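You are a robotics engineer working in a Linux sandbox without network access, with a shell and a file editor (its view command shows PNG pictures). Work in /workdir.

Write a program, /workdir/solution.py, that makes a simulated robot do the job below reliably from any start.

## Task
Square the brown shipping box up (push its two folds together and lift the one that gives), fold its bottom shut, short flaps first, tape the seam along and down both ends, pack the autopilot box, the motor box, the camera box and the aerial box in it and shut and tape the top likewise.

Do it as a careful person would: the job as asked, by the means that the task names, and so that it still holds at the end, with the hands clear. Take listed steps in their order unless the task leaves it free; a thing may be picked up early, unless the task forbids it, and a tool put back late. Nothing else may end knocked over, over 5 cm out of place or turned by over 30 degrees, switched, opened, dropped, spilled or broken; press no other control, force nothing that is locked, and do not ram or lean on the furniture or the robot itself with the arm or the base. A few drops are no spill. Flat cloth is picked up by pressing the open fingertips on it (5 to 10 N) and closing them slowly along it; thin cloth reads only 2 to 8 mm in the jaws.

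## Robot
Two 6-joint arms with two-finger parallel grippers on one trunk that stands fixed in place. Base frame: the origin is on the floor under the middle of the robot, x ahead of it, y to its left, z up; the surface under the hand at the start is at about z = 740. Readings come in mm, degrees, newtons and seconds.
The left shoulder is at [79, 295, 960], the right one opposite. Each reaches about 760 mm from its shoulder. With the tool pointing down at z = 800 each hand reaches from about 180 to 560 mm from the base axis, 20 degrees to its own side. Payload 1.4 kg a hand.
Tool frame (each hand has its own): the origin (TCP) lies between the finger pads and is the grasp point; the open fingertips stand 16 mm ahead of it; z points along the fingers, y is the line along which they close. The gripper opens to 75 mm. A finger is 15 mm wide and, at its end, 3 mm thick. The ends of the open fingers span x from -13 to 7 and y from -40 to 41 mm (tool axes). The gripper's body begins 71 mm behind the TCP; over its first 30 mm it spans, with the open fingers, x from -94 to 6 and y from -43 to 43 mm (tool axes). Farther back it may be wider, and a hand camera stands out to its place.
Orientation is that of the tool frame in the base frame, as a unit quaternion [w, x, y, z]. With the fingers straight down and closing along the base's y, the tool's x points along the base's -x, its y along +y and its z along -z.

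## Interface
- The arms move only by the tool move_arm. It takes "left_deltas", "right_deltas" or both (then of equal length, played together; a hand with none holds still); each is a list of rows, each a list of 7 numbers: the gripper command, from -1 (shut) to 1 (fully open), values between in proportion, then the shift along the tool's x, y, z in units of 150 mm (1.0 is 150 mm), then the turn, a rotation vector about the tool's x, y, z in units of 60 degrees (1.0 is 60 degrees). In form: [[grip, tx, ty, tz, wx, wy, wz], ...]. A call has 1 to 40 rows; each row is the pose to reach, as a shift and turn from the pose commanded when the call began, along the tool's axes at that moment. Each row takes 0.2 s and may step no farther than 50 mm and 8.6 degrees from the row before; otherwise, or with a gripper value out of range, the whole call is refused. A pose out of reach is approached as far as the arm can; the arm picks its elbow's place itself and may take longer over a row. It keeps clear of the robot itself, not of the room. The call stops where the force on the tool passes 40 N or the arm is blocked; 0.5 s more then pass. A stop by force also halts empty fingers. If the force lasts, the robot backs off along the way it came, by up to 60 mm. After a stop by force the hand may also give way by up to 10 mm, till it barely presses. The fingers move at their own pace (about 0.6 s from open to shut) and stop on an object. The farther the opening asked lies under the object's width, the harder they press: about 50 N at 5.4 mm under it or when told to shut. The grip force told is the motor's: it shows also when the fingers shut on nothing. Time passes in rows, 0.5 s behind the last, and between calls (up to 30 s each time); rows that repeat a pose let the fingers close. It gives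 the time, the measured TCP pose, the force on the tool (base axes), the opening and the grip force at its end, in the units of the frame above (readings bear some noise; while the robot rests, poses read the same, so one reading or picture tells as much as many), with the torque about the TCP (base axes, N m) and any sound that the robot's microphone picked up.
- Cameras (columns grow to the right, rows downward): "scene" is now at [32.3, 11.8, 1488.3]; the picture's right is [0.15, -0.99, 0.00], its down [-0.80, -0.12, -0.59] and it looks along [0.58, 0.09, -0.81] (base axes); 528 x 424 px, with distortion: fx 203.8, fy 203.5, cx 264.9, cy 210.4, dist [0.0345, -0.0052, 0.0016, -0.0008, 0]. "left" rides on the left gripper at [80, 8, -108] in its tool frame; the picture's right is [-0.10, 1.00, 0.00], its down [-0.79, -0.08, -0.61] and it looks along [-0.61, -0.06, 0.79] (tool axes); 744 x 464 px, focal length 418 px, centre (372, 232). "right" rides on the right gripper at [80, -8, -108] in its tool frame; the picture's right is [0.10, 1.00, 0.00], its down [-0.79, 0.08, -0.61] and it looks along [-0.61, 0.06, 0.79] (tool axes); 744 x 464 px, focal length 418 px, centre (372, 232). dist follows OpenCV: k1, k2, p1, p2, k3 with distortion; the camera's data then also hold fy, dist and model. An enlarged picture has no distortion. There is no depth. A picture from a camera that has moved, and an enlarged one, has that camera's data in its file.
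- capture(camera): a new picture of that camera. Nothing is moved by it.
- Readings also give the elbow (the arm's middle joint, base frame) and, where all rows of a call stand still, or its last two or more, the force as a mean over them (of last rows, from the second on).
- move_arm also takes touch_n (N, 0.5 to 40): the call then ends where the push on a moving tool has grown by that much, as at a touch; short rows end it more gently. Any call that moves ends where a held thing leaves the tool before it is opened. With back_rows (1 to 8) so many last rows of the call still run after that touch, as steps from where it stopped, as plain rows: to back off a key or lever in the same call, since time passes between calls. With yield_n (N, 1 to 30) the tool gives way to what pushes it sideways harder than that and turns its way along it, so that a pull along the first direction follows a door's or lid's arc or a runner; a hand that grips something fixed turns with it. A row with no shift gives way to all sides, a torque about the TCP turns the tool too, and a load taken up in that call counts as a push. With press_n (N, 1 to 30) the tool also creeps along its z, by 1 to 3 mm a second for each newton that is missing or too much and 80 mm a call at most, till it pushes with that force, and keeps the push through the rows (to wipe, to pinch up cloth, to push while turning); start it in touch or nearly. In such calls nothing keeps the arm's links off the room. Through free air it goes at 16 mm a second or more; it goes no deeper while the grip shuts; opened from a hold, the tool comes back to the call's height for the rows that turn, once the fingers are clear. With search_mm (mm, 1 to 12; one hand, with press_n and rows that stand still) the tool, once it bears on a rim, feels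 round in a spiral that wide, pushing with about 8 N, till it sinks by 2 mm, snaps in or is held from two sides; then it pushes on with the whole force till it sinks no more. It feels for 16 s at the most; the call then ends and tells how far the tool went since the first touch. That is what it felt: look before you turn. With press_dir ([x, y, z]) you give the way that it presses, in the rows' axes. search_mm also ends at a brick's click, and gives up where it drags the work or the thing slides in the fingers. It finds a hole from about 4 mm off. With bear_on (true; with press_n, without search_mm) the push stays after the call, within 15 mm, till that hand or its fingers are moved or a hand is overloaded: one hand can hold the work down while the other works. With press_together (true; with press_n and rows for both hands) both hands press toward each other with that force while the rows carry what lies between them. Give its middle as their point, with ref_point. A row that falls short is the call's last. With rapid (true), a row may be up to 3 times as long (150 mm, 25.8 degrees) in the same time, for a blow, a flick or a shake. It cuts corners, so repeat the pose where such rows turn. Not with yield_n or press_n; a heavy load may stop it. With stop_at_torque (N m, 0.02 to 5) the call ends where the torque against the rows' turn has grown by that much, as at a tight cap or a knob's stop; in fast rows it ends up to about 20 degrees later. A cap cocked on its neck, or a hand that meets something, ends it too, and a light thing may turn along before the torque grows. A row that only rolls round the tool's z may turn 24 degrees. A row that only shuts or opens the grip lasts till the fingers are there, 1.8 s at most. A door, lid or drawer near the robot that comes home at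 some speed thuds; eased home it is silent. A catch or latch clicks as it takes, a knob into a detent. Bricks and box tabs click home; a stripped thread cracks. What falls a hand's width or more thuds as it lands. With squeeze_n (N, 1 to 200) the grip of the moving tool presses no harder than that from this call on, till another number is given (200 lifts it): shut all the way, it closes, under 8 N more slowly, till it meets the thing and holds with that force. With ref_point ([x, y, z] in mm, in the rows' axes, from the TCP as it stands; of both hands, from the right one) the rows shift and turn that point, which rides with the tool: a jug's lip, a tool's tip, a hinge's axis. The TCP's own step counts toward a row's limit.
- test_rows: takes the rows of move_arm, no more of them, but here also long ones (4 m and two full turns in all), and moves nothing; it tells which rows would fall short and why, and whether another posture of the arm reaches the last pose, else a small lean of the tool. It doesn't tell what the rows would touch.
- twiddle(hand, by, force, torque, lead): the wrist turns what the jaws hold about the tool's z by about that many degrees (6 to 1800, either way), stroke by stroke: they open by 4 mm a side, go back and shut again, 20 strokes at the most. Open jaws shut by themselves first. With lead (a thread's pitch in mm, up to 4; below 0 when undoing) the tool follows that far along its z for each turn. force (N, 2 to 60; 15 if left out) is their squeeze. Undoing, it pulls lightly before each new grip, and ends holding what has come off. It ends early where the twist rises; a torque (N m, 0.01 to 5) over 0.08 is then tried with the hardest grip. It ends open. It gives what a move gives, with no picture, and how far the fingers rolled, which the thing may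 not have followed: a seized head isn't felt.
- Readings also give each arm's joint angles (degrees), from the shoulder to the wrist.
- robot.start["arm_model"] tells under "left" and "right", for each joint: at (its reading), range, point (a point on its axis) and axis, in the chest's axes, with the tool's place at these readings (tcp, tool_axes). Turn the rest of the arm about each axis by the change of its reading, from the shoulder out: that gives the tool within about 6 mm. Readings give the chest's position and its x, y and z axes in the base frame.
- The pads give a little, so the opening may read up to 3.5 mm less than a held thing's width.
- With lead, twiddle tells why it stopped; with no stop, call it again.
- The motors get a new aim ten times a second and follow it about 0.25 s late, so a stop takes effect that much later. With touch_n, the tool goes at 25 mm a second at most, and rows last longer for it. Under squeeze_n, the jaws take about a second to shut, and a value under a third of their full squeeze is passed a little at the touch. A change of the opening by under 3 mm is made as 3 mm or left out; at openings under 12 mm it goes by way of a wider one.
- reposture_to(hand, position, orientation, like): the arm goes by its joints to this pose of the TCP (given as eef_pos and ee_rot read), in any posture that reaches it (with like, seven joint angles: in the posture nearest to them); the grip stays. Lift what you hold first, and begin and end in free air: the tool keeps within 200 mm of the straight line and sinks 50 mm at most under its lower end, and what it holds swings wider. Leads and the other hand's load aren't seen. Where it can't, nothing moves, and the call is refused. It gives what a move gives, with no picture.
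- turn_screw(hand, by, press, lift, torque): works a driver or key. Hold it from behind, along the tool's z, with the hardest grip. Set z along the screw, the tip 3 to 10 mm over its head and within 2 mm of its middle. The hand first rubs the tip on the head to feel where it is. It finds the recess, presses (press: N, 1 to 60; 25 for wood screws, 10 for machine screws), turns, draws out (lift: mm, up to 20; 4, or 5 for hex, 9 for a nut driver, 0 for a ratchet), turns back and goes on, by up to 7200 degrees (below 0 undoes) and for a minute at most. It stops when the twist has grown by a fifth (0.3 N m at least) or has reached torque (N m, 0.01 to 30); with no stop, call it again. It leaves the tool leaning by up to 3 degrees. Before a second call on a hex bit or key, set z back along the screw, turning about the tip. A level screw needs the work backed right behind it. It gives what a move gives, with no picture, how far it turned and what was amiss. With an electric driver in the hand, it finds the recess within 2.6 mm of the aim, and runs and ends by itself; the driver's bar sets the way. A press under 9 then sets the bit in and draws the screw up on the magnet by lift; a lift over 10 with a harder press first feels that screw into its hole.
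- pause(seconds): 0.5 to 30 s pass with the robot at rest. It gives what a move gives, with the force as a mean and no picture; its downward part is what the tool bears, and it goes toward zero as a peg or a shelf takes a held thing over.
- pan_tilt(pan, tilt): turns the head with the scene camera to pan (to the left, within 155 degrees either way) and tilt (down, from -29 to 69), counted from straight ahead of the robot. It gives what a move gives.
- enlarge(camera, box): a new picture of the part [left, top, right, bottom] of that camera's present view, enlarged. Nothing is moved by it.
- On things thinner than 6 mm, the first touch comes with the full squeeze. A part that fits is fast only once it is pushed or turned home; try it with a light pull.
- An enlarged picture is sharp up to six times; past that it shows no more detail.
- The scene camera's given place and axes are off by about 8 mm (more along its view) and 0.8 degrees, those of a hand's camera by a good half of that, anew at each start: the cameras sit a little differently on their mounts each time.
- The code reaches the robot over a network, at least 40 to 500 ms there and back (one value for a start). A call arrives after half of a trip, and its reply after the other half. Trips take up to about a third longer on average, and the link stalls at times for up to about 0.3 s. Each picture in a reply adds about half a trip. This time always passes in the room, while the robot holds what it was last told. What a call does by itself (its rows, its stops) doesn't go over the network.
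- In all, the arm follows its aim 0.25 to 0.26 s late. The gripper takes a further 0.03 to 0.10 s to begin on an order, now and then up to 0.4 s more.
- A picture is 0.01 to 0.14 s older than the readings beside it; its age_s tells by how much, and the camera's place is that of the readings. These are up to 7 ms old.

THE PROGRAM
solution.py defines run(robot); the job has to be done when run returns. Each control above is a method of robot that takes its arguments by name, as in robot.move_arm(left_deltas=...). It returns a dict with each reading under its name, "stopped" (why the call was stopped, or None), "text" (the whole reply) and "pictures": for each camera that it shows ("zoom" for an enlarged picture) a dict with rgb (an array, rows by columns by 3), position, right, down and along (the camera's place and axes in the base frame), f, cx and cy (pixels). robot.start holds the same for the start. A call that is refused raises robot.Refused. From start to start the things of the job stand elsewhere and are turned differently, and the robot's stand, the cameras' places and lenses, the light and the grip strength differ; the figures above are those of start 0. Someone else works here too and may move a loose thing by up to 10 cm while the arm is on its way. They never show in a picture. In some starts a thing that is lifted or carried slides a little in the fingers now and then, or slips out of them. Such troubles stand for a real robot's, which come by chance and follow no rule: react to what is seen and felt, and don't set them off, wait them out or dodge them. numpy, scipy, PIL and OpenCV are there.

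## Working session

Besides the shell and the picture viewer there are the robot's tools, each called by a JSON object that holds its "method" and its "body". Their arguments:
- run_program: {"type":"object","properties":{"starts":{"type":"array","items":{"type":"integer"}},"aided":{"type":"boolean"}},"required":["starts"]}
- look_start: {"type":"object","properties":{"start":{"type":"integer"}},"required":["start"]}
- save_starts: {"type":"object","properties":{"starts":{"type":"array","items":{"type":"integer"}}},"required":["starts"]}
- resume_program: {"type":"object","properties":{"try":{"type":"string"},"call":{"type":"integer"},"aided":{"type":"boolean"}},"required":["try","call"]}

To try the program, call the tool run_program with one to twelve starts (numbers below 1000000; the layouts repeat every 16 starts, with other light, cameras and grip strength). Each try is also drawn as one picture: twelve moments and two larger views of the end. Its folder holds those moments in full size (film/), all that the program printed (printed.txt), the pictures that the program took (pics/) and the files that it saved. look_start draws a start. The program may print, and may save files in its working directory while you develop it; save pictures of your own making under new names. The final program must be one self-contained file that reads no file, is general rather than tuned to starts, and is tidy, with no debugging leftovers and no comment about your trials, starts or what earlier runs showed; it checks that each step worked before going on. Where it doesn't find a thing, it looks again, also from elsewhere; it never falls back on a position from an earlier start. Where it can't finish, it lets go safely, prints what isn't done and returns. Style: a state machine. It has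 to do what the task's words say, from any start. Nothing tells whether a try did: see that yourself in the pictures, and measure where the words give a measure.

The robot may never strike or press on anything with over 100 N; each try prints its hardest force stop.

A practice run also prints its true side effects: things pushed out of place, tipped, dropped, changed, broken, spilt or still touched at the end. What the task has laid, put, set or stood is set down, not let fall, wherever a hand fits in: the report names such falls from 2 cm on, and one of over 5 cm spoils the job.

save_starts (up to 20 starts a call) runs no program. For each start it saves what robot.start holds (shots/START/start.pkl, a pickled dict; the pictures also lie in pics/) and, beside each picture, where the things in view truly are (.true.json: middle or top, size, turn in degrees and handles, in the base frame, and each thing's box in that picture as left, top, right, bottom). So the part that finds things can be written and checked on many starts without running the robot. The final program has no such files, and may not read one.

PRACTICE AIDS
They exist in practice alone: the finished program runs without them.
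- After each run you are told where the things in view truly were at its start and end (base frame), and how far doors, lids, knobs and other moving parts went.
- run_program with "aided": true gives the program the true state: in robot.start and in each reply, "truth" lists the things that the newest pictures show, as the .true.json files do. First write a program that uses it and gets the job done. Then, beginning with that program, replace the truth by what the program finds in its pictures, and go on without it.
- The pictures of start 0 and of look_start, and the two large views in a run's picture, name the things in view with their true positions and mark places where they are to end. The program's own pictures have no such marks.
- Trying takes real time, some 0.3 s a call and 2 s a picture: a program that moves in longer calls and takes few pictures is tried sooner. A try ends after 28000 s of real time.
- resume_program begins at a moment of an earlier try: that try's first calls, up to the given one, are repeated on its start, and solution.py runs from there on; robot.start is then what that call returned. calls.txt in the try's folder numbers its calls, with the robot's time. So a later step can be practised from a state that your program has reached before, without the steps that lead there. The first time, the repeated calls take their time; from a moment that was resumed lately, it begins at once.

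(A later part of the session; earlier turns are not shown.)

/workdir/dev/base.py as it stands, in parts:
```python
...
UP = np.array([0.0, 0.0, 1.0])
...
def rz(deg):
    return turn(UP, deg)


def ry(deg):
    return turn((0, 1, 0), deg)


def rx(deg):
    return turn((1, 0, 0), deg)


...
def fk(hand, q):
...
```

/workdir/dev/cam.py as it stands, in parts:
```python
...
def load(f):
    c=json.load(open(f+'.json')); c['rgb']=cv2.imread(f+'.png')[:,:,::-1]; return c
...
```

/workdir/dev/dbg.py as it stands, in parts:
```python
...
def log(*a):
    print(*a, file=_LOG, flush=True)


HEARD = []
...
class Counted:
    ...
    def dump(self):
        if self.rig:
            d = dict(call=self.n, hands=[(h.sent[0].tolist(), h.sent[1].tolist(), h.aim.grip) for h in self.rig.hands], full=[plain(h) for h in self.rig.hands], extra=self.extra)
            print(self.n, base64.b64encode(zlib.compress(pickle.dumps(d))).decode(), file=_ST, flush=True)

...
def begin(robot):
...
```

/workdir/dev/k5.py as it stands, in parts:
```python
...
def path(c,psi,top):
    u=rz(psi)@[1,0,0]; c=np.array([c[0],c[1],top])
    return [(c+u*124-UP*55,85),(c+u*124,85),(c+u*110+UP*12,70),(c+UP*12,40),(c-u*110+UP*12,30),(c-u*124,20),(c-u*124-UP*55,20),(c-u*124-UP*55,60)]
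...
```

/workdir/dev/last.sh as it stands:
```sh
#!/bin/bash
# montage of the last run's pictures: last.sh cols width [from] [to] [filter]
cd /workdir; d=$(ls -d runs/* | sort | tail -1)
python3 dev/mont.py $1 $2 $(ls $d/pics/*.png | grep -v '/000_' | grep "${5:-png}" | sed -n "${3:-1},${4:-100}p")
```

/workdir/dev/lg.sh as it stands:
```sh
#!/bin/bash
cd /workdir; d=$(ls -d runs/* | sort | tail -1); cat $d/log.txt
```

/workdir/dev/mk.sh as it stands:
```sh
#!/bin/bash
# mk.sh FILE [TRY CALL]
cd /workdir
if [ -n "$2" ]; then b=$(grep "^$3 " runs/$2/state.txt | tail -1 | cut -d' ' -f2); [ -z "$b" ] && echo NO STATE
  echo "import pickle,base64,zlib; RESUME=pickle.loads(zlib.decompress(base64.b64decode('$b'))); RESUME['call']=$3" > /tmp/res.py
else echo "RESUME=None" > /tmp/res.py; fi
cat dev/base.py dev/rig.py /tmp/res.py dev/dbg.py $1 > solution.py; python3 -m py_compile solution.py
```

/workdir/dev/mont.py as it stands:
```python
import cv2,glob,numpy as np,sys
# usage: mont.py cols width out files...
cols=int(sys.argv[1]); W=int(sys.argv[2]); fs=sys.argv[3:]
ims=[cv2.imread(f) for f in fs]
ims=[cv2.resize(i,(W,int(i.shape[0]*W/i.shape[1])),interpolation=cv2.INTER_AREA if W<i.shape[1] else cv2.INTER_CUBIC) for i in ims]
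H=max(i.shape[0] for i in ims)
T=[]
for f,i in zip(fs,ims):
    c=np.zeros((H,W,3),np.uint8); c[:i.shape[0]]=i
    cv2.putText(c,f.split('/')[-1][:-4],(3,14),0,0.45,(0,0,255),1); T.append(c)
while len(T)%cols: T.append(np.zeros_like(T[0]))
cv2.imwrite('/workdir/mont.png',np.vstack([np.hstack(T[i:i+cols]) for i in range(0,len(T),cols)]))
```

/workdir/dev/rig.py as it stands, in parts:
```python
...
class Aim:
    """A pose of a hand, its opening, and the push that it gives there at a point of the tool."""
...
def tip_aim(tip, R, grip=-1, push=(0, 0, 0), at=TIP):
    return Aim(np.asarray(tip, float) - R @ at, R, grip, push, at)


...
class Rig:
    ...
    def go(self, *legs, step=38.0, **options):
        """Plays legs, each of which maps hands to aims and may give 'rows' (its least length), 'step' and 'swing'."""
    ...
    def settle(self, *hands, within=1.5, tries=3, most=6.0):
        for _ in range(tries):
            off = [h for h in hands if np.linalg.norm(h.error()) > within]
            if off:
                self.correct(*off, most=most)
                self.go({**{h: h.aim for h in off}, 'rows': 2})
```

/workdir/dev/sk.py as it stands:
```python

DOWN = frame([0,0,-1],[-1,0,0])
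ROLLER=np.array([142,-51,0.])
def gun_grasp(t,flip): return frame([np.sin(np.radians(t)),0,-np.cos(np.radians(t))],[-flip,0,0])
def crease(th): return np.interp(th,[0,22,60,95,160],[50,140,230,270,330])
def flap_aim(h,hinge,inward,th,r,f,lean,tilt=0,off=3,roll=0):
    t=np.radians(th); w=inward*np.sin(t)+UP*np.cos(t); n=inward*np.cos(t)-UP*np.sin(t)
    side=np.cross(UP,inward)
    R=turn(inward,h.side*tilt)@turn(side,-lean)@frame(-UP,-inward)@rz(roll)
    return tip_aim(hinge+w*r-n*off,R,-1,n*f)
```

```bash
cd /workdir; cat > dev/fit1.py <<'E'
import sys,pickle; sys.path.insert(0,'dev')
from base import *
from scipy.optimize import least_squares
np.set_printoptions(precision=2,suppress=True,linewidth=170)
def pts(h,q):
    p,R,(sh,el,w4,w5)=fk(h,q)
    return [(1.3,(sh+el)/2),(0.9,(el+w4)/2),(0.45,(w4+w5)/2),(0.4,w5+R@[30,0,20]),(0.75,p+R@[-25,0,-90])]
def tau(h,q):
    U=lambda q:sum(m*9.81*c[2]/1000 for m,c in pts(h,q))
    return np.array([-(U(q+0.01*np.eye(6)[j])-U(q))/np.radians(0.01) for j in range(6)])
if __name__=='__main__':
  for run in sys.argv[1:]:
    D=pickle.load(open(f'runs/{run}/data.pkl','rb'))
    for k,h in enumerate(('left','right')):
        d=[x[k] for x in D if x[k][3]]
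        Q=np.array([x[0] for x in d]); C=np.array([x[3]['centre'] for x in d]); T=np.array([tau(h,q) for q in Q]); S=np.array([x[4] for x in d])
        print(run,h,len(d),'fk-vs-read',np.abs([fk(h,x[0])[0]-x[1] for x in d]).max(0), 'tau',T.mean(0),T.std(0))
        def res(x,mode):
            o=x[:3]; r=[]
            for q,c,t,s in zip(Q,C,T,S):
                dq=np.zeros(6)
                if mode>=1: dq+=x[3:9]
                if mode>=2: dq+=x[9:15]*t
                if mode>=3: dq+=x[15:21]*np.tanh(t/0.05)
                if mode>=4: dq+=x[21:27]*np.sign(s-q)
                p,R,_=fk(h,q+dq); r+=list(p+R@o-c)
            return np.r_[r,x[3:]*0.15]
        for mode in range(5):
            s=least_squares(res,np.zeros(27),args=(mode,)); r=s.fun[:3*len(d)].reshape(-1,3)
            print('  mode',mode,'rms',r.std(0),'mean',r.mean(0),'o',s.x[:3],*[s.x[3+6*i:9+6*i] for i in range(mode)])
E
python3 dev/fit1.py 050_start3 050_start0
```

```text
050_start3 left 45 fk-vs-read [0.5  0.49 1.02] tau [ 0.    6.72  5.12  0.62  0.15 -0.01] [0.   2.36 0.65 0.54 0.17 0.11]
  mode 0 rms [1.89 2.57 3.26] mean [ 0.99 -0.73  0.62] o [ 2.33 -1.48  3.88]
  mode 1 rms [1.66 2.41 3.25] mean [-0.01 -0.11 -0.09] o [ 1.12 -1.5   3.99] [ 0.17 -0.3   0.52 -0.2   0.69 -0.  ]
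  mode 2 rms [1.5  2.31 3.18] mean [-0.04 -0.13 -0.03] o [ 1.39 -1.61  5.63] [ 0.19 -1.35  0.68 -0.48  1.03 -0.  ] [-0.    0.08  0.    0.61 -0.61  1.3 ]
  mode 3 rms [1.49 2.26 3.18] mean [-0.04 -0.12 -0.03] o [ 1.48 -1.66  5.5 ] [ 0.21 -0.65  0.37 -0.49  1.03 -0.  ] [ 0.    0.08 -0.02  0.59 -1.15 -6.77] [ 0.   -0.65  0.37  0.03  0.14  1.26]
  mode 4 rms [1.49 2.21 3.06] mean [ 0.01 -0.11 -0.01] o [ 1.62 -1.88  5.29] [ 0.16 -0.59  0.24 -0.43  0.94 -0.  ] [-0.    0.07  0.02  0.47 -1.18 -4.29] [ 0.   -0.59  0.24  0.03  0.17  1.05] [-0.08  0.05  0.14  0.07  0.01  0.24]
050_start3 right 45 fk-vs-read [0.44 0.55 0.59] tau [ 0.    6.32  5.03  0.74  0.12 -0.03] [0.   2.41 0.75 0.5  0.21 0.14]
  mode 0 rms [3.31 3.89 7.04] mean [ 1.06 -0.91 -2.33] o [-1.1   4.1  -2.89]
  mode 1 rms [2.94 3.15 5.67] mean [ 1.65  0.26 -0.45] o [ 0.82  4.08 -0.59] [ 0.29 -1.68  2.06 -3.04  0.56  0.  ]
  mode 2 rms [2.81 3.3  3.45] mean [0.57 0.16 0.15] o [1.77 3.5  1.7 ] [ 0.08 -4.86  2.93 -3.    0.03 -0.  ] [ 0.    0.33 -0.04 -0.49  1.11  9.78]
  mode 3 rms [2.74 3.27 3.42] mean [0.52 0.13 0.16] o [1.59 3.59 1.67] [ 0.1  -2.41  1.52 -3.05  0.18 -0.01] [-0.    0.33 -0.06 -0.68 -0.86  3.2 ] [ 0.   -2.41  1.52  0.25  0.51  0.98]
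  mode 4 rms [2.79 3.25 3.35] mean [0.49 0.1  0.15] o [1.92 3.52 2.57] [ 0.02 -2.63  1.72 -3.18  0.11  0.  ] [ 0.    0.36 -0.12 -0.44 -0.53  1.33] [ 0.   -2.63  1.72  0.18  0.52  1.4 ] [ 0.09 -0.05 -0.04 -0.08  0.02 -0.45]
050_start0 left 45 fk-vs-read [0.47 0.44 0.64] tau [ 0.    6.72  5.12  0.62  0.15 -0.01] [0.   2.37 0.65 0.55 0.18 0.11]
  mode 0 rms [2.81 3.48 6.06] mean [ 1.19  2.1  -1.13] o [-0.13  0.72 13.4 ]
  mode 1 rms [2.73 3.13 5.67] mean [ 0.86  0.05 -0.25] o [ 0.83  1.88 13.24] [ 0.84 -0.79  0.92 -1.24  1.01  0.  ]
  mode 2 rms [2.63 3.07 5.07] mean [0.32 0.09 0.02] o [ 2.69  1.9  18.2 ] [ 0.56 -4.14  1.93 -1.76  0.54 -0.  ] [ 0.    0.27 -0.06  0.88  2.07  2.6 ]
  mode 3 rms [2.63 3.07 5.07] mean [0.32 0.09 0.02] o [ 2.74  1.88 18.2 ] [ 0.57 -2.08  0.99 -1.78  0.54  0.  ] [ 0.    0.27 -0.07  0.87  1.72  0.63] [-0.   -2.08  0.99  0.03  0.11  0.26]
  mode 4 rms [2.66 3.02 5.03] mean [0.33 0.11 0.03] o [ 2.91  1.82 18.  ] [ 0.55 -2.13  1.01 -1.81  0.45 -0.  ] [ 0.    0.29 -0.08  0.8   1.9   2.57] [ 0.   -2.13  1.01  0.09  0.12  0.2 ] [-0.03 -0.09  0.04  0.08  0.11  0.24]
050_start0 right 45 fk-vs-read [0.5  0.45 0.62] tau [ 0.    6.31  5.03  0.74  0.12 -0.03] [0.   2.41 0.76 0.5  0.21 0.14]
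  mode 0 rms [1.23 2.05 2.52] mean [0.   0.8  1.23] o [-4.24 -1.66  4.33]
  mode 1 rms [0.98 1.51 1.52] mean [-0.64 -0.12  0.08] o [-5.53 -1.64  4.35] [-0.59  0.51 -0.51  1.11 -1.1   0.  ]
  mode 2 rms [0.62 1.42 0.89] mean [-0.29 -0.1  -0.07] o [-5.12 -1.6   5.66] [-0.58  0.32 -0.71  0.76 -1.06 -0.  ] [ 0.   -0.02  0.03  1.03  1.23 -4.75]
  mode 3 rms [0.63 1.42 0.88] mean [-0.28 -0.09 -0.07] o [-5.1  -1.62  5.7 ] [-0.58  0.15 -0.37  0.76 -1.09 -0.  ] [ 0.   -0.02  0.03  1.04  1.66 -1.01] [ 0.    0.15 -0.37 -0.   -0.09 -0.75]
  mode 4 rms [0.54 1.07 0.78] mean [-0.22 -0.06 -0.06] o [-5.01 -1.34  4.87] [-0.46  0.27 -0.46  0.75 -0.89  0.  ] [ 0.   -0.03  0.05  0.83  1.09 -3.58] [ 0.    0.27 -0.46 -0.01 -0.07 -0.1 ] [-0.16 -0.05 -0.   -0.02  0.03 -0.4 ]
```

```bash
cd /workdir; cat > dev/fit2.py <<'E'
import sys,pickle; sys.path.insert(0,'dev')
from fit1 import *
np.set_printoptions(precision=0)
for run in sys.argv[1:]:
    D=pickle.load(open(f'runs/{run}/data.pkl','rb'))
    for k,h in enumerate(('left','right')):
        d=[x[k] for x in D if x[k][3]]
        E=np.array([x[2].T@(np.array(x[3]['centre'])-x[1]) for x in d])
        print(run,h)
        for j in range(3): print(' '.join('%3d'%round(v) for v in E[:,j]))
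        if k==1 and run.endswith('0'): print(d[3][3])
E
python3 dev/fit2.py 050_start3 050_start0
```

```text
050_start3 left
  1   2  -1   2   2  -3   0   0   3  -1   1  -1  -2  -2   0   1   3   0   2   0   2  -1   1  -2   2   1   1   2   1   1   1   3   1   8   7   3   7   6   7   7   7   5   9   8   8
 -3  -3  -4  -3  -2   0   1  -2  -1  -3  -2   1   1   0  -1   0  -3  -4   0  -4  -1  -3  -4   1   0   1  -2   3  -2  -4   1  -2  -1  -1  -3  -3  -3  -3  -2   1  -2   0  -5   1   0
  1   1   2   1   1   1   1   0   1   2   2   2   4   4   1   0   2   2   2   1   2   3   1   5   4   5   2   4   4   4   3   2   2   8   9   9   8   6   8   8   8  10  10  10   8
050_start3 right
 -1  -5  -8   2   1   2   1  -5  -2   2   2   0  -4   4   3  -4   0   3   0   2   0  -1   2  -1  -4  -1 -11  -9  -1 -10 -10   6  -1  -6   2   0  -7   7 -10   1   1  -4   3  10  -2
  8   2   2   2  12   0   5   1   4   3   3  -2  12   2   0   5   6   2   0  -7   3   3   8   4   6   8  -4   9  16   4  -5  11   6   0   2   3  -4  10   5  12   1   8   2   8   8
-11 -11  -9  -6 -13  -2  -5  -3   1  -6  -2  -7 -10   4   2  -5   3   3  -5  -5  -3  -3 -10   3  -6  -5  -8  -8 -12  -8  -8  -6  -1  -4   3   5  -5  -4  -3  -6  14   5  12   8   6
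050_start0 left
 -6  -3  -2  -2  -1   0  -2 -10  -6  -6   2   0  -3   1   5  -4  -4  -5  -1  -1   1  -3   2   5   5   3  -2   1  -3  -2   4   3  -4   1   2   5   0   1   9   3  -1   7  -1   5   3
  0   2  -2  -1   1   2   0  -4   2   3  -1   2   4   1  -3   0   0   1   1   5   2  -1   3   0   0   1   0  -2  -4   2  -1   9   7  -2   2   3  -2  -5  -1   0  -1   0   5   5   1
 -1   8   5   6   8   5   5   1   1   5   9  10  17  13   7   6  10  10  15  18  21  21  17  19  20  19  12  16  17  19  16  11  12  17  17  24  20  15  17  16  15  20  18  27  19
050_start0 right
 -4  -1  -3  -5  -5  -8  -8  -3  -4  -8  -7  -6  -5  -8  -8   1  -3  -7  -2  -3  -6  -2  -5  -4  -2  -5  -2  -3  -2   0   1  -7  -7  -4  -9  -2  -4  -5   1  -4  -5  -4  -7  -6  -3
 -3   0   3   0  -3  -1  -3   1   0  -1  -1   3  -7  -1   0  -3  -3   0  -1   2   1  -2  -3   0  -3  -1   0  -3  -5  -3   1  -3  -6   2  -2  -3   2  -1  -3  -4  -1  -5  -3  -3  -6
  5   7   6   4   5   1   3   4   4   5   1   7   7   3   3   3   5   3   3   8   4   4   5   3   5   4   2   3   5   7   7   4   5   5   2   6   6   5   4   6   2   4   3   5   3
{'name': 'autopilot box', 'centre': [539.0, -284.0, 996.0], 'size': [95.0, 54.0, 30.0], 'yaw': 69.0, 'tilt': 19, 'foot_top_z': [966.0, 1025.0]}
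```

```bash
cd /workdir
cat > dev/e21.py <<'E'
def run(robot):
    robot, rig = begin(robot); L, R = rig.hands
    def pic(tag):
        st(tag); T=robot.enlarge(camera='scene', box=[190, 140, 310, 236]); g_=[t for t in T['truth'] if 'gun' in t['name']]
        if g_: log('    ',B.T@(np.array(g_[0]['centre'])-c), g_[0]['yaw'], g_[0]['tilt'], 'read', B.T@(R.pos+R.rot@g.T@[45,17,0]-c))
    def st(tag): log(tag,'roller', B.T@(R.pos+R.rot@rol-c),'F',B.T@R.force,';'.join(HEARD)); HEARD.clear()
    c=np.array([451,-50,918.5]); B=rz(-30); u=B[:,0]
    pt=np.array([-45,-17,0.]); g=gun_grasp(17,-1); rol=g.T@(ROLLER-pt)
    def gun(x,z,al,F=(0,0,0),v=0): return {R:tip_aim(c+B@[x+10,-1+v,z+np.interp(al,[30,65],[4,-4])],B@ry(al)@rx(90)@g,-1,B@np.array(F,float),rol)}
    def pin(x,v,z,f): return {L:tip_aim(c+B@[x,v,z],B@rx(-35)@ry(-30)@DOWN,-1,-UP*f)}
    rig.go(gun(145,-55,85)); rig.settle(R); rig.go({**gun(124,-55,85),'step':8})
    for f in (1,2,3,4,5,6,7): rig.go({**gun(124,-55,85,[-f,0,0]),'rows':2}); st('f%d'%f)
    for z in range(-50,-5,5): rig.go({**gun(124,z,85,[-7,0,0]),'rows':2}); st('z%d'%z)
    rig.go({**gun(124,-5,85),'rows':3},gun(130,20,80),gun(100,20,75),{**gun(100,12,75),'rows':2}); st('over')
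    for f in (2,3,4,5,6,8,10): rig.go({**gun(100,12,75,[0,0,-f]),'rows':2}); st('f%d'%f)
    for x in range(96,60,-4): rig.go({**gun(x,12,75,[0,0,-10]),'rows':2}); st('x%d'%x)
    rig.go({**gun(25,12,70,[0,0,-10]),'step':20}); pic('fast')
    rig.go({L:Aim(L.aim.p+B@[-12,0,0]),'rows':4},{L:Aim(L.aim.p+B@[-50,0,15])},{L:Aim(L.aim.p+B@[-70,90,35],grip=-1)},pin(60,75,30,0),pin(60,66,0,0),pin(60,66,0,12)); st('left')
    for x,vs in ((-10,(-36,-30,-24,-18,-12,-6,0)),(-60,(36,30,24,18,12,6,0))):
        for v in vs:
            rig.go({R:Aim(R.aim.p),'rows':3},{R:Aim(R.aim.p+UP*12)},gun(x+6,24,60,v=v),gun(x+6,12,60,v=v),gun(x+6,12,60,[0,0,-9],v),{**gun(x-6,12,60,[0,0,-9],v),'rows':4})
            got=bool(HEARD); st('v%d'%v)
            if got: pic('got'); break
    rig.go({R:Aim(R.aim.p),'rows':3},{R:Aim(R.aim.p+UP*12)},gun(-60,24,45),gun(-60,12,45),gun(-60,12,45,[0,0,-9]),{**gun(20,12,45,[0,0,-9]),'step':10}); pic('backwards')
    rig.go({R:Aim(R.aim.p),'rows':3},{R:Aim(R.aim.p+UP*60)}); st('lift')
    rig.go({R:Aim(np.array([380,-330,1100.])),'swing':1}); pic('clear')
    robot.dump()
E
dev/mk.sh "dev/sk.py dev/e21.py" 045_start3 131; python3 dev/fake.py
```

```text
dry ok
```

{"method": "resume_program", "body": {"try": "045_start3", "call": 131, "aided": true}}

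```text
start 3: the program ran to its end; ended at 360 s after 56 calls; force stops 0; side effects: spares carton back bottom is still touched; spares gun is still touched; picture: runs/051_start3/film.png
truly, at the start (base frame, mm): brown shipping box middle [433.0, -64.0, 742.0], turned -90.0 degrees; autopilot box middle [334.0, 151.0, 755.0], turned 113.0 degrees; brown shipping box inside top [389.0, -64.0, 818.0], turned -90.0 degrees; motor box middle [576.0, 230.0, 760.0], turned 79.0 degrees; camera box middle [478.0, 144.0, 757.0], turned 5.0 degrees; aerial box middle [615.0, 132.0, 755.0], turned -86.0 degrees; brown shipping box front bottom flap middle [344.0, -64.0, 742.0], turned to 0.0 degrees (shut 90.0, open 0.0); brown shipping box left bottom flap middle [348.0, -29.0, 748.0], turned to 0.0 degrees (shut 90.0, open 0.0); brown shipping box back bottom flap middle [344.0, -214.0, 751.0], turned to 0.0 degrees (shut 90.0, open 0.0); brown shipping box left wall middle [433.0, -29.0, 748.0], turned to 2.0 degrees (shut 90.0, open 0.0); brown shipping box back wall middle [433.0, -214.0, 751.0], turned to 178.0 degrees (shut 90.0, open 0.0); brown shipping box left top flap middle [518.0, -29.0, 748.0], turned to 0.0 degrees (shut 90.0, open 0.0); brown shipping box front top flap middle [522.0, -64.0, 742.0], turned to 0.0 degrees (shut 90.0, open 0.0); brown shipping box back top flap middle [522.0, -214.0, 751.0], turned to 0.0 degrees (shut 90.0, open 0.0)
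truly, at the end (base frame, mm): brown shipping box middle [410.0, -117.0, 866.0], turned -30.0 degrees; autopilot box middle [334.0, 151.0, 755.0], turned 113.0 degrees; brown shipping box inside top [449.0, -50.0, 911.0], turned -30.0 degrees; motor box middle [576.0, 230.0, 760.0], turned 79.0 degrees; camera box middle [478.0, 144.0, 757.0], turned 5.0 degrees; aerial box middle [615.0, 132.0, 755.0], turned -86.0 degrees; brown shipping box back bottom flap middle [474.0, -20.0, 917.0], turned to 90.4 degrees (shut 90.0, open 0.0); red tape gun middle [409.0, -359.0, 1090.0], turned -32.0 degrees; brown shipping box back wall middle [493.0, 13.0, 866.0], turned to 92.4 degrees (shut 90.0, open 0.0); brown shipping box right bottom flap middle [516.0, -88.0, 908.0], turned to 97.9 degrees (shut 90.0, open 0.0); brown shipping box right wall middle [548.0, -109.0, 866.0], turned to 87.6 degrees (shut 90.0, open 0.0); brown shipping box front bottom flap middle [429.0, -84.0, 917.0], turned to 90.6 degrees (shut 90.0, open 0.0); brown shipping box left bottom flap middle [387.0, -15.0, 906.0], turned to 101.4 degrees (shut 90.0, open 0.0); brown shipping box left wall middle [355.0, 5.0, 866.0], turned to 87.6 degrees (shut 90.0, open 0.0); brown shipping box front top flap middle [411.0, -115.0, 778.0], turned to 2.1 degrees (shut 90.0, open 0.0); brown shipping box left top flap middle [355.0, 5.0, 782.0], turned to 0.0 degrees (shut 90.0, open 0.0)
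truly, parts that move: brown shipping box front bottom flap turns from 90 (shut) to 0 (open) degrees: 0 at the start, 0 to 90.7 on the way, 90.6 at the end; brown shipping box left bottom flap turns from 90 (shut) to 0 (open) degrees: 0 at the start, 0 to 102.2 on the way, 101.4 at the end; brown shipping box back bottom flap turns from 90 (shut) to 0 (open) degrees: 0 at the start, 0 to 90.5 on the way, 90.4 at the end; brown shipping box left wall turns from 90 (shut) to 0 (open) degrees: 2 at the start, 2 to 87.6 on the way, 87.6 at the end; brown shipping box back wall turns from 90 (shut) to 0 (open) degrees: 178 at the start, 92.4 to 178 on the way, 92.4 at the end; brown shipping box left top flap turns from 90 (shut) to 0 (open) degrees: 0 at the start, 0 to 0 on the way, 0 at the end; brown shipping box front top flap turns from 90 (shut) to 0 (open) degrees: 0 at the start, 0 to 2.5 on the way, 2.1 at the end; brown shipping box back top flap turns from 90 (shut) to 0 (open) degrees: 0 at the start, 0 to 0 on the way, 0 at the end
```

```bash
cd /workdir; dev/lg.sh; dev/last.sh 3 500 2 14
```

```text
f1 roller [137.8  -2.1 -61.2] F [ 3.3  1.  -2.6] 
f2 roller [137.   -1.5 -61.8] F [ 4.1  0.2 -4.1] 
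f3 roller [135.8  -1.8 -62.3] F [ 1.1 -2.  -5.2] 
f4 roller [134.3  -1.8 -62.2] F [ 2.5 -0.5 -5.9] 
f5 roller [132.9  -2.4 -62.4] F [ 6.4  0.6 -4.6] 
f6 roller [131.9  -2.5 -62.5] F [ 7.9  0.4 -3.6] 
f7 roller [130.3  -2.  -62.2] F [11.2  2.2 -2.7] 
z-50 roller [129.7  -3.2 -60.9] F [ 6.2 -0.8 -5.8] 
z-45 roller [129.   -3.6 -56.9] F [ 6.8 -0.2 -7.4] 
z-40 roller [129.3  -4.2 -52.4] F [ 5.6 -0.9 -6.5] rip
z-35 roller [128.9  -4.5 -47.9] F [ 4.6 -1.3 -7.4] 
z-30 roller [129.2  -4.8 -43.8] F [ 6.6 -1.4 -6.6] 
z-25 roller [129.   -4.9 -38.6] F [ 7.9  0.1 -6.7] rip
z-20 roller [129.   -5.  -32.2] F [ 6.5  0.2 -5.6] 
z-15 roller [128.8  -5.2 -27.7] F [ 5.7  0.4 -6.7] 
z-10 roller [129.2  -5.1 -22.7] F [ 5.1 -0.4 -6.5] rip
over roller [110.    2.5   8.4] F [ 5.   2.9 -0.9] 
f2 roller [111.2   1.4   7.8] F [ 2.5  1.8 -0.5] 
f3 roller [110.8   1.3   7.2] F [-0.1 -0.5 -1.6] 
f4 roller [110.4   1.1   7.2] F [3.7 2.  0.9] rip
f5 roller [111.2   0.3   6.5] F [1.5 1.6 2.6] 
f6 roller [111.    0.3   6.2] F [2.1 1.9 1.8] 
f8 roller [111.1  -1.1   5.5] F [1.3 1.6 4.8] 
f10 roller [110.9  -2.    4.7] F [-0.2  0.6  4.9] 
x96 roller [109.8  -0.5   4.8] F [3.3 2.8 5.3] 
x92 roller [109.   -0.9   4.8] F [2.4 1.3 6. ] 
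x88 roller [108.4  -1.3   4.7] F [2.6 2.3 6.3] 
x84 roller [106.3  -2.    4.7] F [2.4 1.4 5.9] 
x80 roller [104.3  -2.6   4.6] F [2.5 1.7 5.7] 
x76 roller [102.1  -3.4   4.7] F [3.2 1.3 5.4] 
x72 roller [97.8 -3.8  4.7] F [3.4 1.5 4.8] rip
x68 roller [95.8 -4.   4.9] F [2.2 1.5 5.1] 
x64 roller [91.1 -4.3  4.8] F [3.5 0.9 5.6] 
fast roller [48.5 -3.9  5.1] F [3.  1.5 6.4] rip
     [ 35.6  -3.7 161.5] -29.0 91 read [ 44.3  -2.1 155.9]
left roller [47.6 -3.8  5.3] F [2.  0.3 5.3] 
v-36 roller [  0.3 -40.5   7.7] F [3.3 1.5 3.5] 
v-30 roller [  2.  -33.7   7.4] F [1.2 1.6 5. ] 
v-24 roller [  2.7 -28.6   7.3] F [1.3 1.5 5.3] 
v-18 roller [  1.4 -20.7   7.6] F [1.  1.3 4.3] rip
got roller [  1.4 -20.7   7.6] F [1.  1.3 4.3] 
     [-37.4 -19.3 160.5] -29.0 92 read [-27.7 -19.5 155.6]
v36 roller [-45.6  35.8  10.3] F [2.  2.1 5.8] 
v30 roller [-46.4  27.2  10.3] F [2.1 1.4 4.9] 
v24 roller [-45.7  21.4  10.2] F [1.6 0.9 5. ] 
v18 roller [-46.2  15.5  10.1] F [1.7 0.7 5.4] 
v12 roller [-45.5   8.8   9.9] F [1.6 2.5 5. ] 
v6 roller [-46.9   3.   10. ] F [2.3 0.5 4.1] snap, rip
got roller [-46.9   3.   10. ] F [2.3 0.5 4.1] 
     [-89.    4.1 160.5] -29.0 92 read [-77.2   3.5 157.8]
backwards roller [23.3  3.4  8.9] F [-1.8 -1.5  4.9] rip, rip
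     [-49.4   1.5 150.5] -28.0 93 read [-38.9   2.2 146.3]
lift roller [33.6  1.  73.3] F [ 0.2  0.2 -6.1] 
clear roller [ 186.5 -278.4   29.9] F [-3.9  3.1 -5.9] snap
     [ 120.4 -288.5  173.5] -32.0 91 read [ 119.3 -278.4  165. ]
```

View /workdir/mont.png

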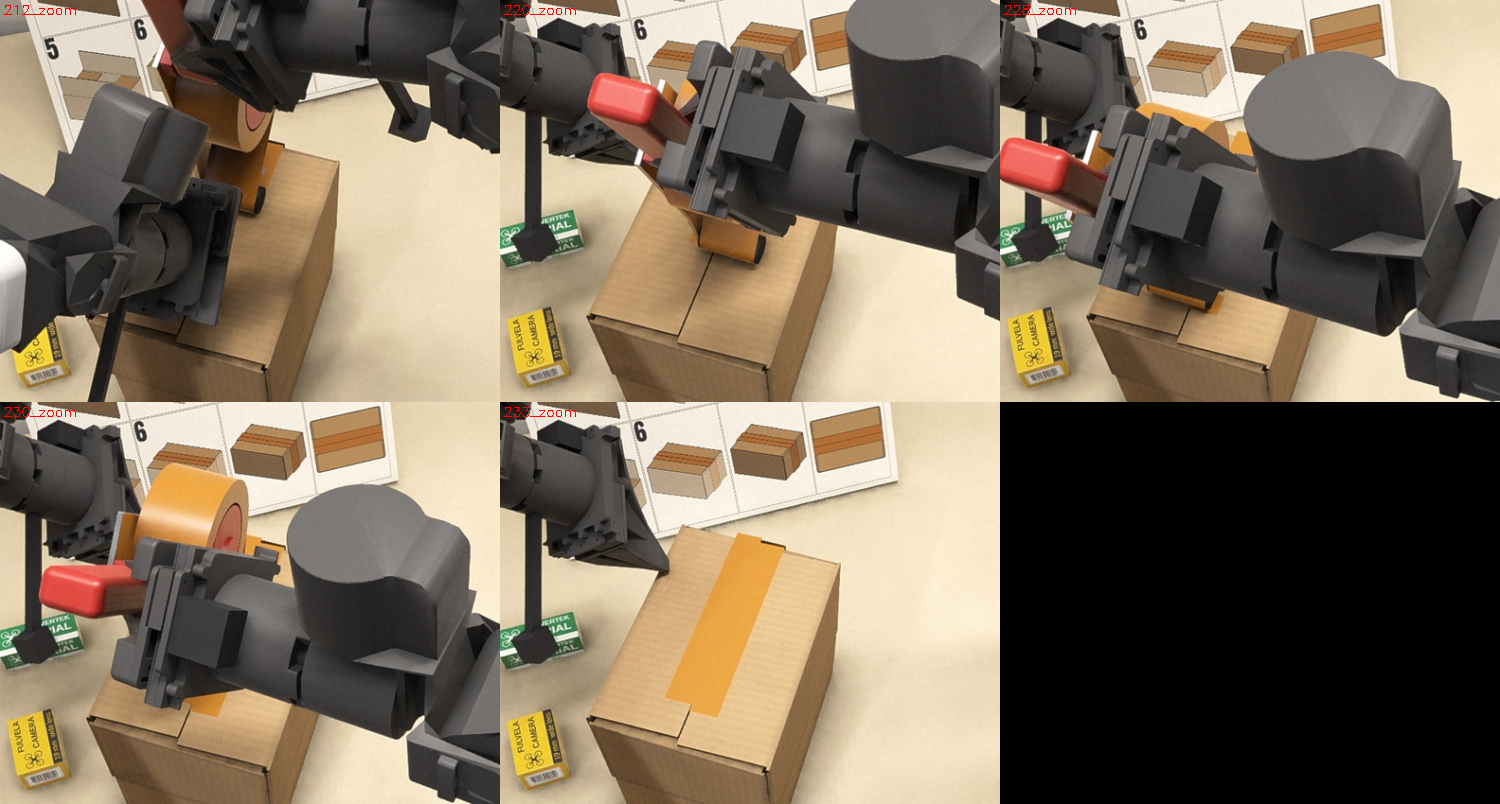

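```bash
cd /workdir
cat > dev/lay.py <<'E'
import json,numpy as np,cv2,sys
sys.path.insert(0,'dev'); from cam import *
ims=[]
for n in range(16):
    c=load(f'shots/{n}/pics/000_scene.png')
    ims.append(c)
import inspect; print(inspect.getsource(top))
for n in range(16):
    T={t['name']:t for t in json.load(open(f'shots/{n}/pics/000_scene.true.json'))['things']}
    print(n,' '.join('%s(%d,%d,%d)'%(k.split()[0][:3],*T[k]['centre'][:2],T[k]['yaw']) for k in ['brown shipping box','autopilot box','motor box','camera box','aerial box','red tape gun','leaflet'] if k in T))
E
python3 dev/lay.py; python3 dev/mont.py 4 480 $(for n in $(seq 0 15); do echo shots/$n/pics/000_scene.png; done)
```

```text
Traceback (most recent call last):
  File "/workdir/dev/lay.py", line 5, in <module>
    c=load(f'shots/{n}/pics/000_scene.png')
  File "/workdir/dev/cam.py", line 3, in load
    c=json.load(open(f+'.json')); c['rgb']=cv2.imread(f+'.png')[:,:,::-1]; return c
                ~~~~^^^^^^^^^^^
FileNotFoundError: [Errno 2] No such file or directory: 'shots/0/pics/000_scene.png.json'
```

View /workdir/mont.png

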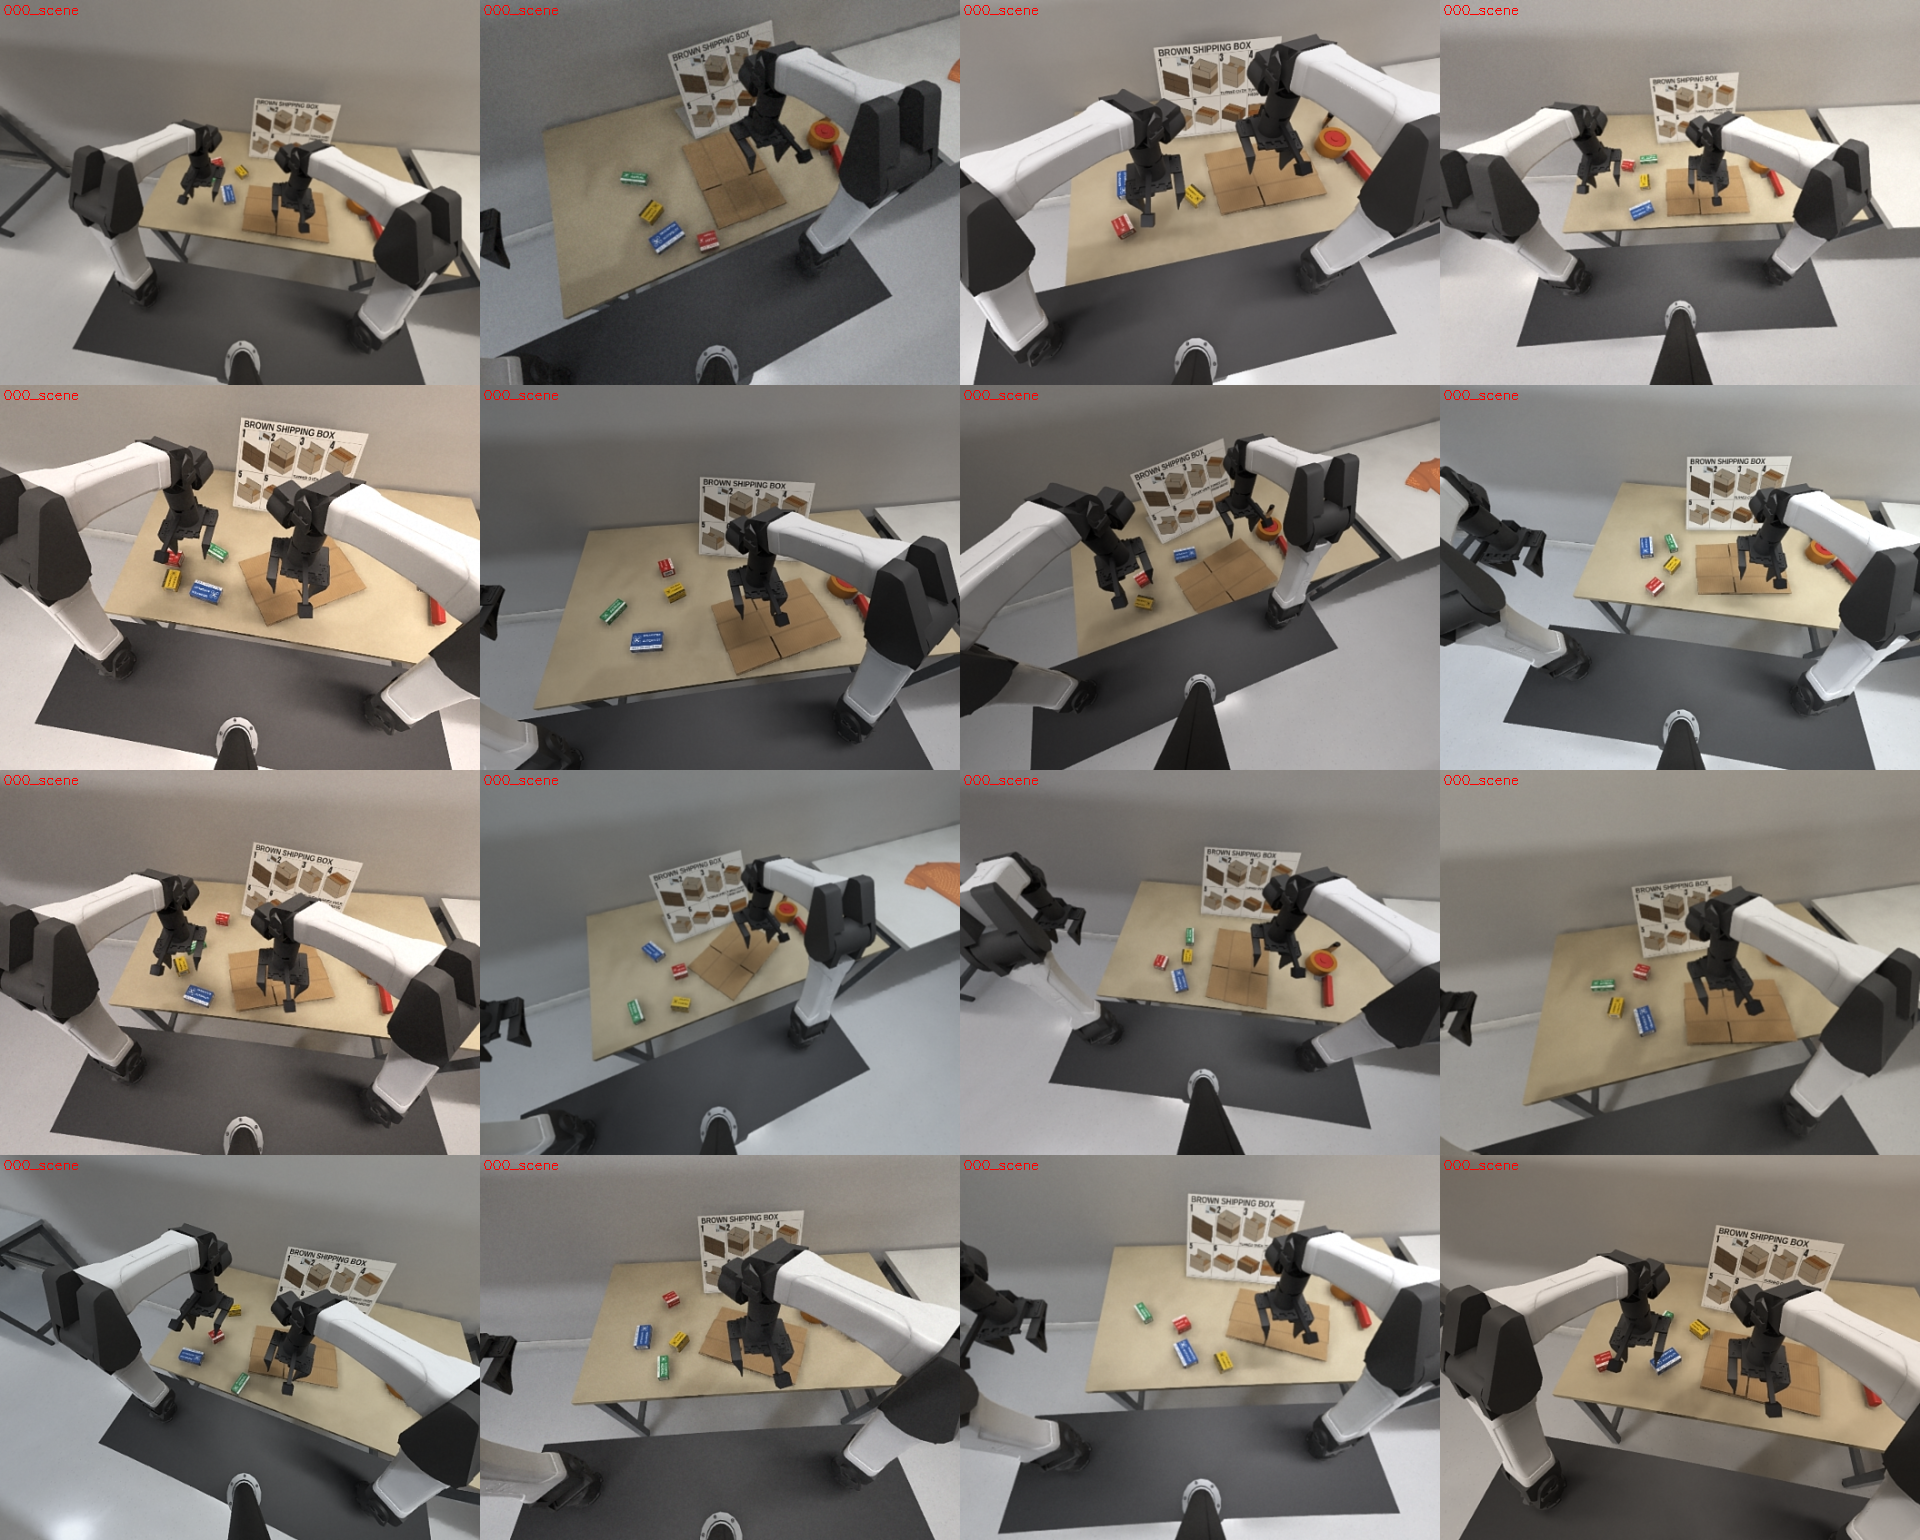

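```bash
cd /workdir; cat dev/cam.py; cat > dev/lay.py <<'E'
import json,glob
for n in range(16):
    T={}
    for f in glob.glob(f'shots/{n}/pics/*.true.json'): T.update({t['name']:t for t in json.load(open(f))['things']})
    c=json.load(open(f'shots/{n}/pics/000_scene.json'))
    print(n,' '.join('%s(%d,%d,%d)'%(k.split()[0][:3],*T[k]['centre'][:2],T[k]['yaw']) for k in ['brown shipping box','autopilot box','motor box','camera box','aerial box','red tape gun','leaflet'] if k in T), 'f%d'%c['f'], [round(v) for v in c['position']])
print(c, T['leaflet'])
E
python3 dev/lay.py
```

```text
import json, numpy as np, cv2
def load(f):
    c=json.load(open(f+'.json')); c['rgb']=cv2.imread(f+'.png')[:,:,::-1]; return c
def ray(c,uv):
    uv=np.atleast_2d(np.array(uv,float))
    K=np.array([[c['f'],0,c['cx']],[0,c.get('fy',c['f']),c['cy']],[0,0,1]])
    n=cv2.undistortPoints(uv[:,None],K,np.array(c.get('dist',[0,0,0,0,0]),float))[:,0]
    return n[:,:1]*np.array(c['right'])+n[:,1:]*np.array(c['down'])+np.array(c['along'])
def onz(c,uv,z):
    d=ray(c,uv); p=np.array(c['position']); return p+d*((z-p[2])/d[:,2])[:,None]
def top(c,z,x0,x1,y0,y1,s=1.0,M=None):
    X,Y=np.meshgrid(np.arange(x1,x0,-1/s),np.arange(y1,y0,-1/s),indexing='ij')
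    P=np.stack([X,Y,np.full_like(X,z)],-1)
    if M is not None: P=P@M[0].T+M[1]
    P=P-np.array(c['position'])
    n=np.stack([P@c['right'],P@c['down'],P@c['along']],-1).reshape(-1,3)
    K=np.array([[c['f'],0,c['cx']],[0,c.get('fy',c['f']),c['cy']],[0,0,1]])
    uv=cv2.projectPoints(n,np.zeros(3),np.zeros(3),K,np.array(c.get('dist',[0,0,0,0,0]),float))[0].reshape(X.shape+(2,)).astype(np.float32)
    return cv2.remap(np.ascontiguousarray(c['rgb']),uv[...,0],uv[...,1],cv2.INTER_CUBIC)
0 bro(480,-45,-90) aut(521,154,-159) mot(712,251,121) cam(673,111,44) aer(602,276,-121) f203 [32, 12, 1488]
1 aut(307,15,-75) mot(243,-93,-96) cam(407,35,126) aer(556,53,-120) red(420,-653,-20) f272 [18, -30, 1479]
2 bro(433,-257,-90) aut(479,141,-3) mot(324,155,19) cam(385,-77,33) aer(539,46,-146) f266 [21, -14, 1478]
3 bro(433,-64,-90) aut(334,151,113) mot(576,230,79) cam(478,144,5) aer(615,132,-86) f196 [24, -4, 1479]
4 bro(406,-73,-60) aut(319,166,80) mot(428,309,86) cam(341,288,-178) aer(480,168,-115) f259 [22, 10, 1477]
5 bro(365,-161,-78) aut(351,182,-93) mot(647,125,15) cam(528,95,-65) aer(477,302,-38) f262 [35, -10, 1491]
6 bro(279,-163,-76) aut(461,-108,83) mot(404,94,108) cam(302,110,57) aer(573,82,-11) red(417,-525,-4) lea(699,-212,-78) f204 [16, -22, 1475]
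7 bro(517,-102,-82) aut(574,237,15) mot(379,159,-34) cam(491,109,153) aer(611,132,28) f225 [27, 10, 1482]
8 bro(432,-5,-74) aut(319,204,-103) mot(700,182,86) cam(434,303,-150) aer(536,270,127) f236 [28, 9, 1484]
9 bro(439,-217,-60) aut(618,56,27) mot(471,-26,-90) cam(331,7,-120) aer(367,169,8) red(575,-629,-2) lea(759,-245,-84) f218 [25, -29, 1485]
10 aut(303,138,-158) mot(379,233,-9) cam(422,124,-176) aer(539,126,7) red(414,-470,-10) f198 [25, 8, 1480]
11 bro(420,-237,-101) aut(427,19,-172) mot(641,4,-121) cam(499,112,165) aer(611,157,-99) f251 [37, -18, 1496]
12 bro(460,26,-81) aut(297,362,94) mot(429,304,-36) cam(603,285,-61) aer(256,121,-14) f198 [21, 24, 1480]
13 bro(546,-91,-114) aut(555,270,-180) mot(742,173,-57) cam(522,129,-35) aer(414,181,-175) f248 [29, -4, 1484]
14 bro(536,-253,-109) aut(379,40,-156) mot(500,53,118) cam(338,-90,-161) aer(565,204,-149) f247 [25, -3, 1479]
15 bro(523,-105,-96) aut(482,142,-44) mot(442,344,-57) cam(638,44,52) aer(656,183,163) f271 [31, 14, 1488]Traceback (most recent call last):
  File "/workdir/dev/lay.py", line 7, in <module>
    print(c, T['leaflet'])
             ~^^^^^^^^^^^
KeyError: 'leaflet'
```

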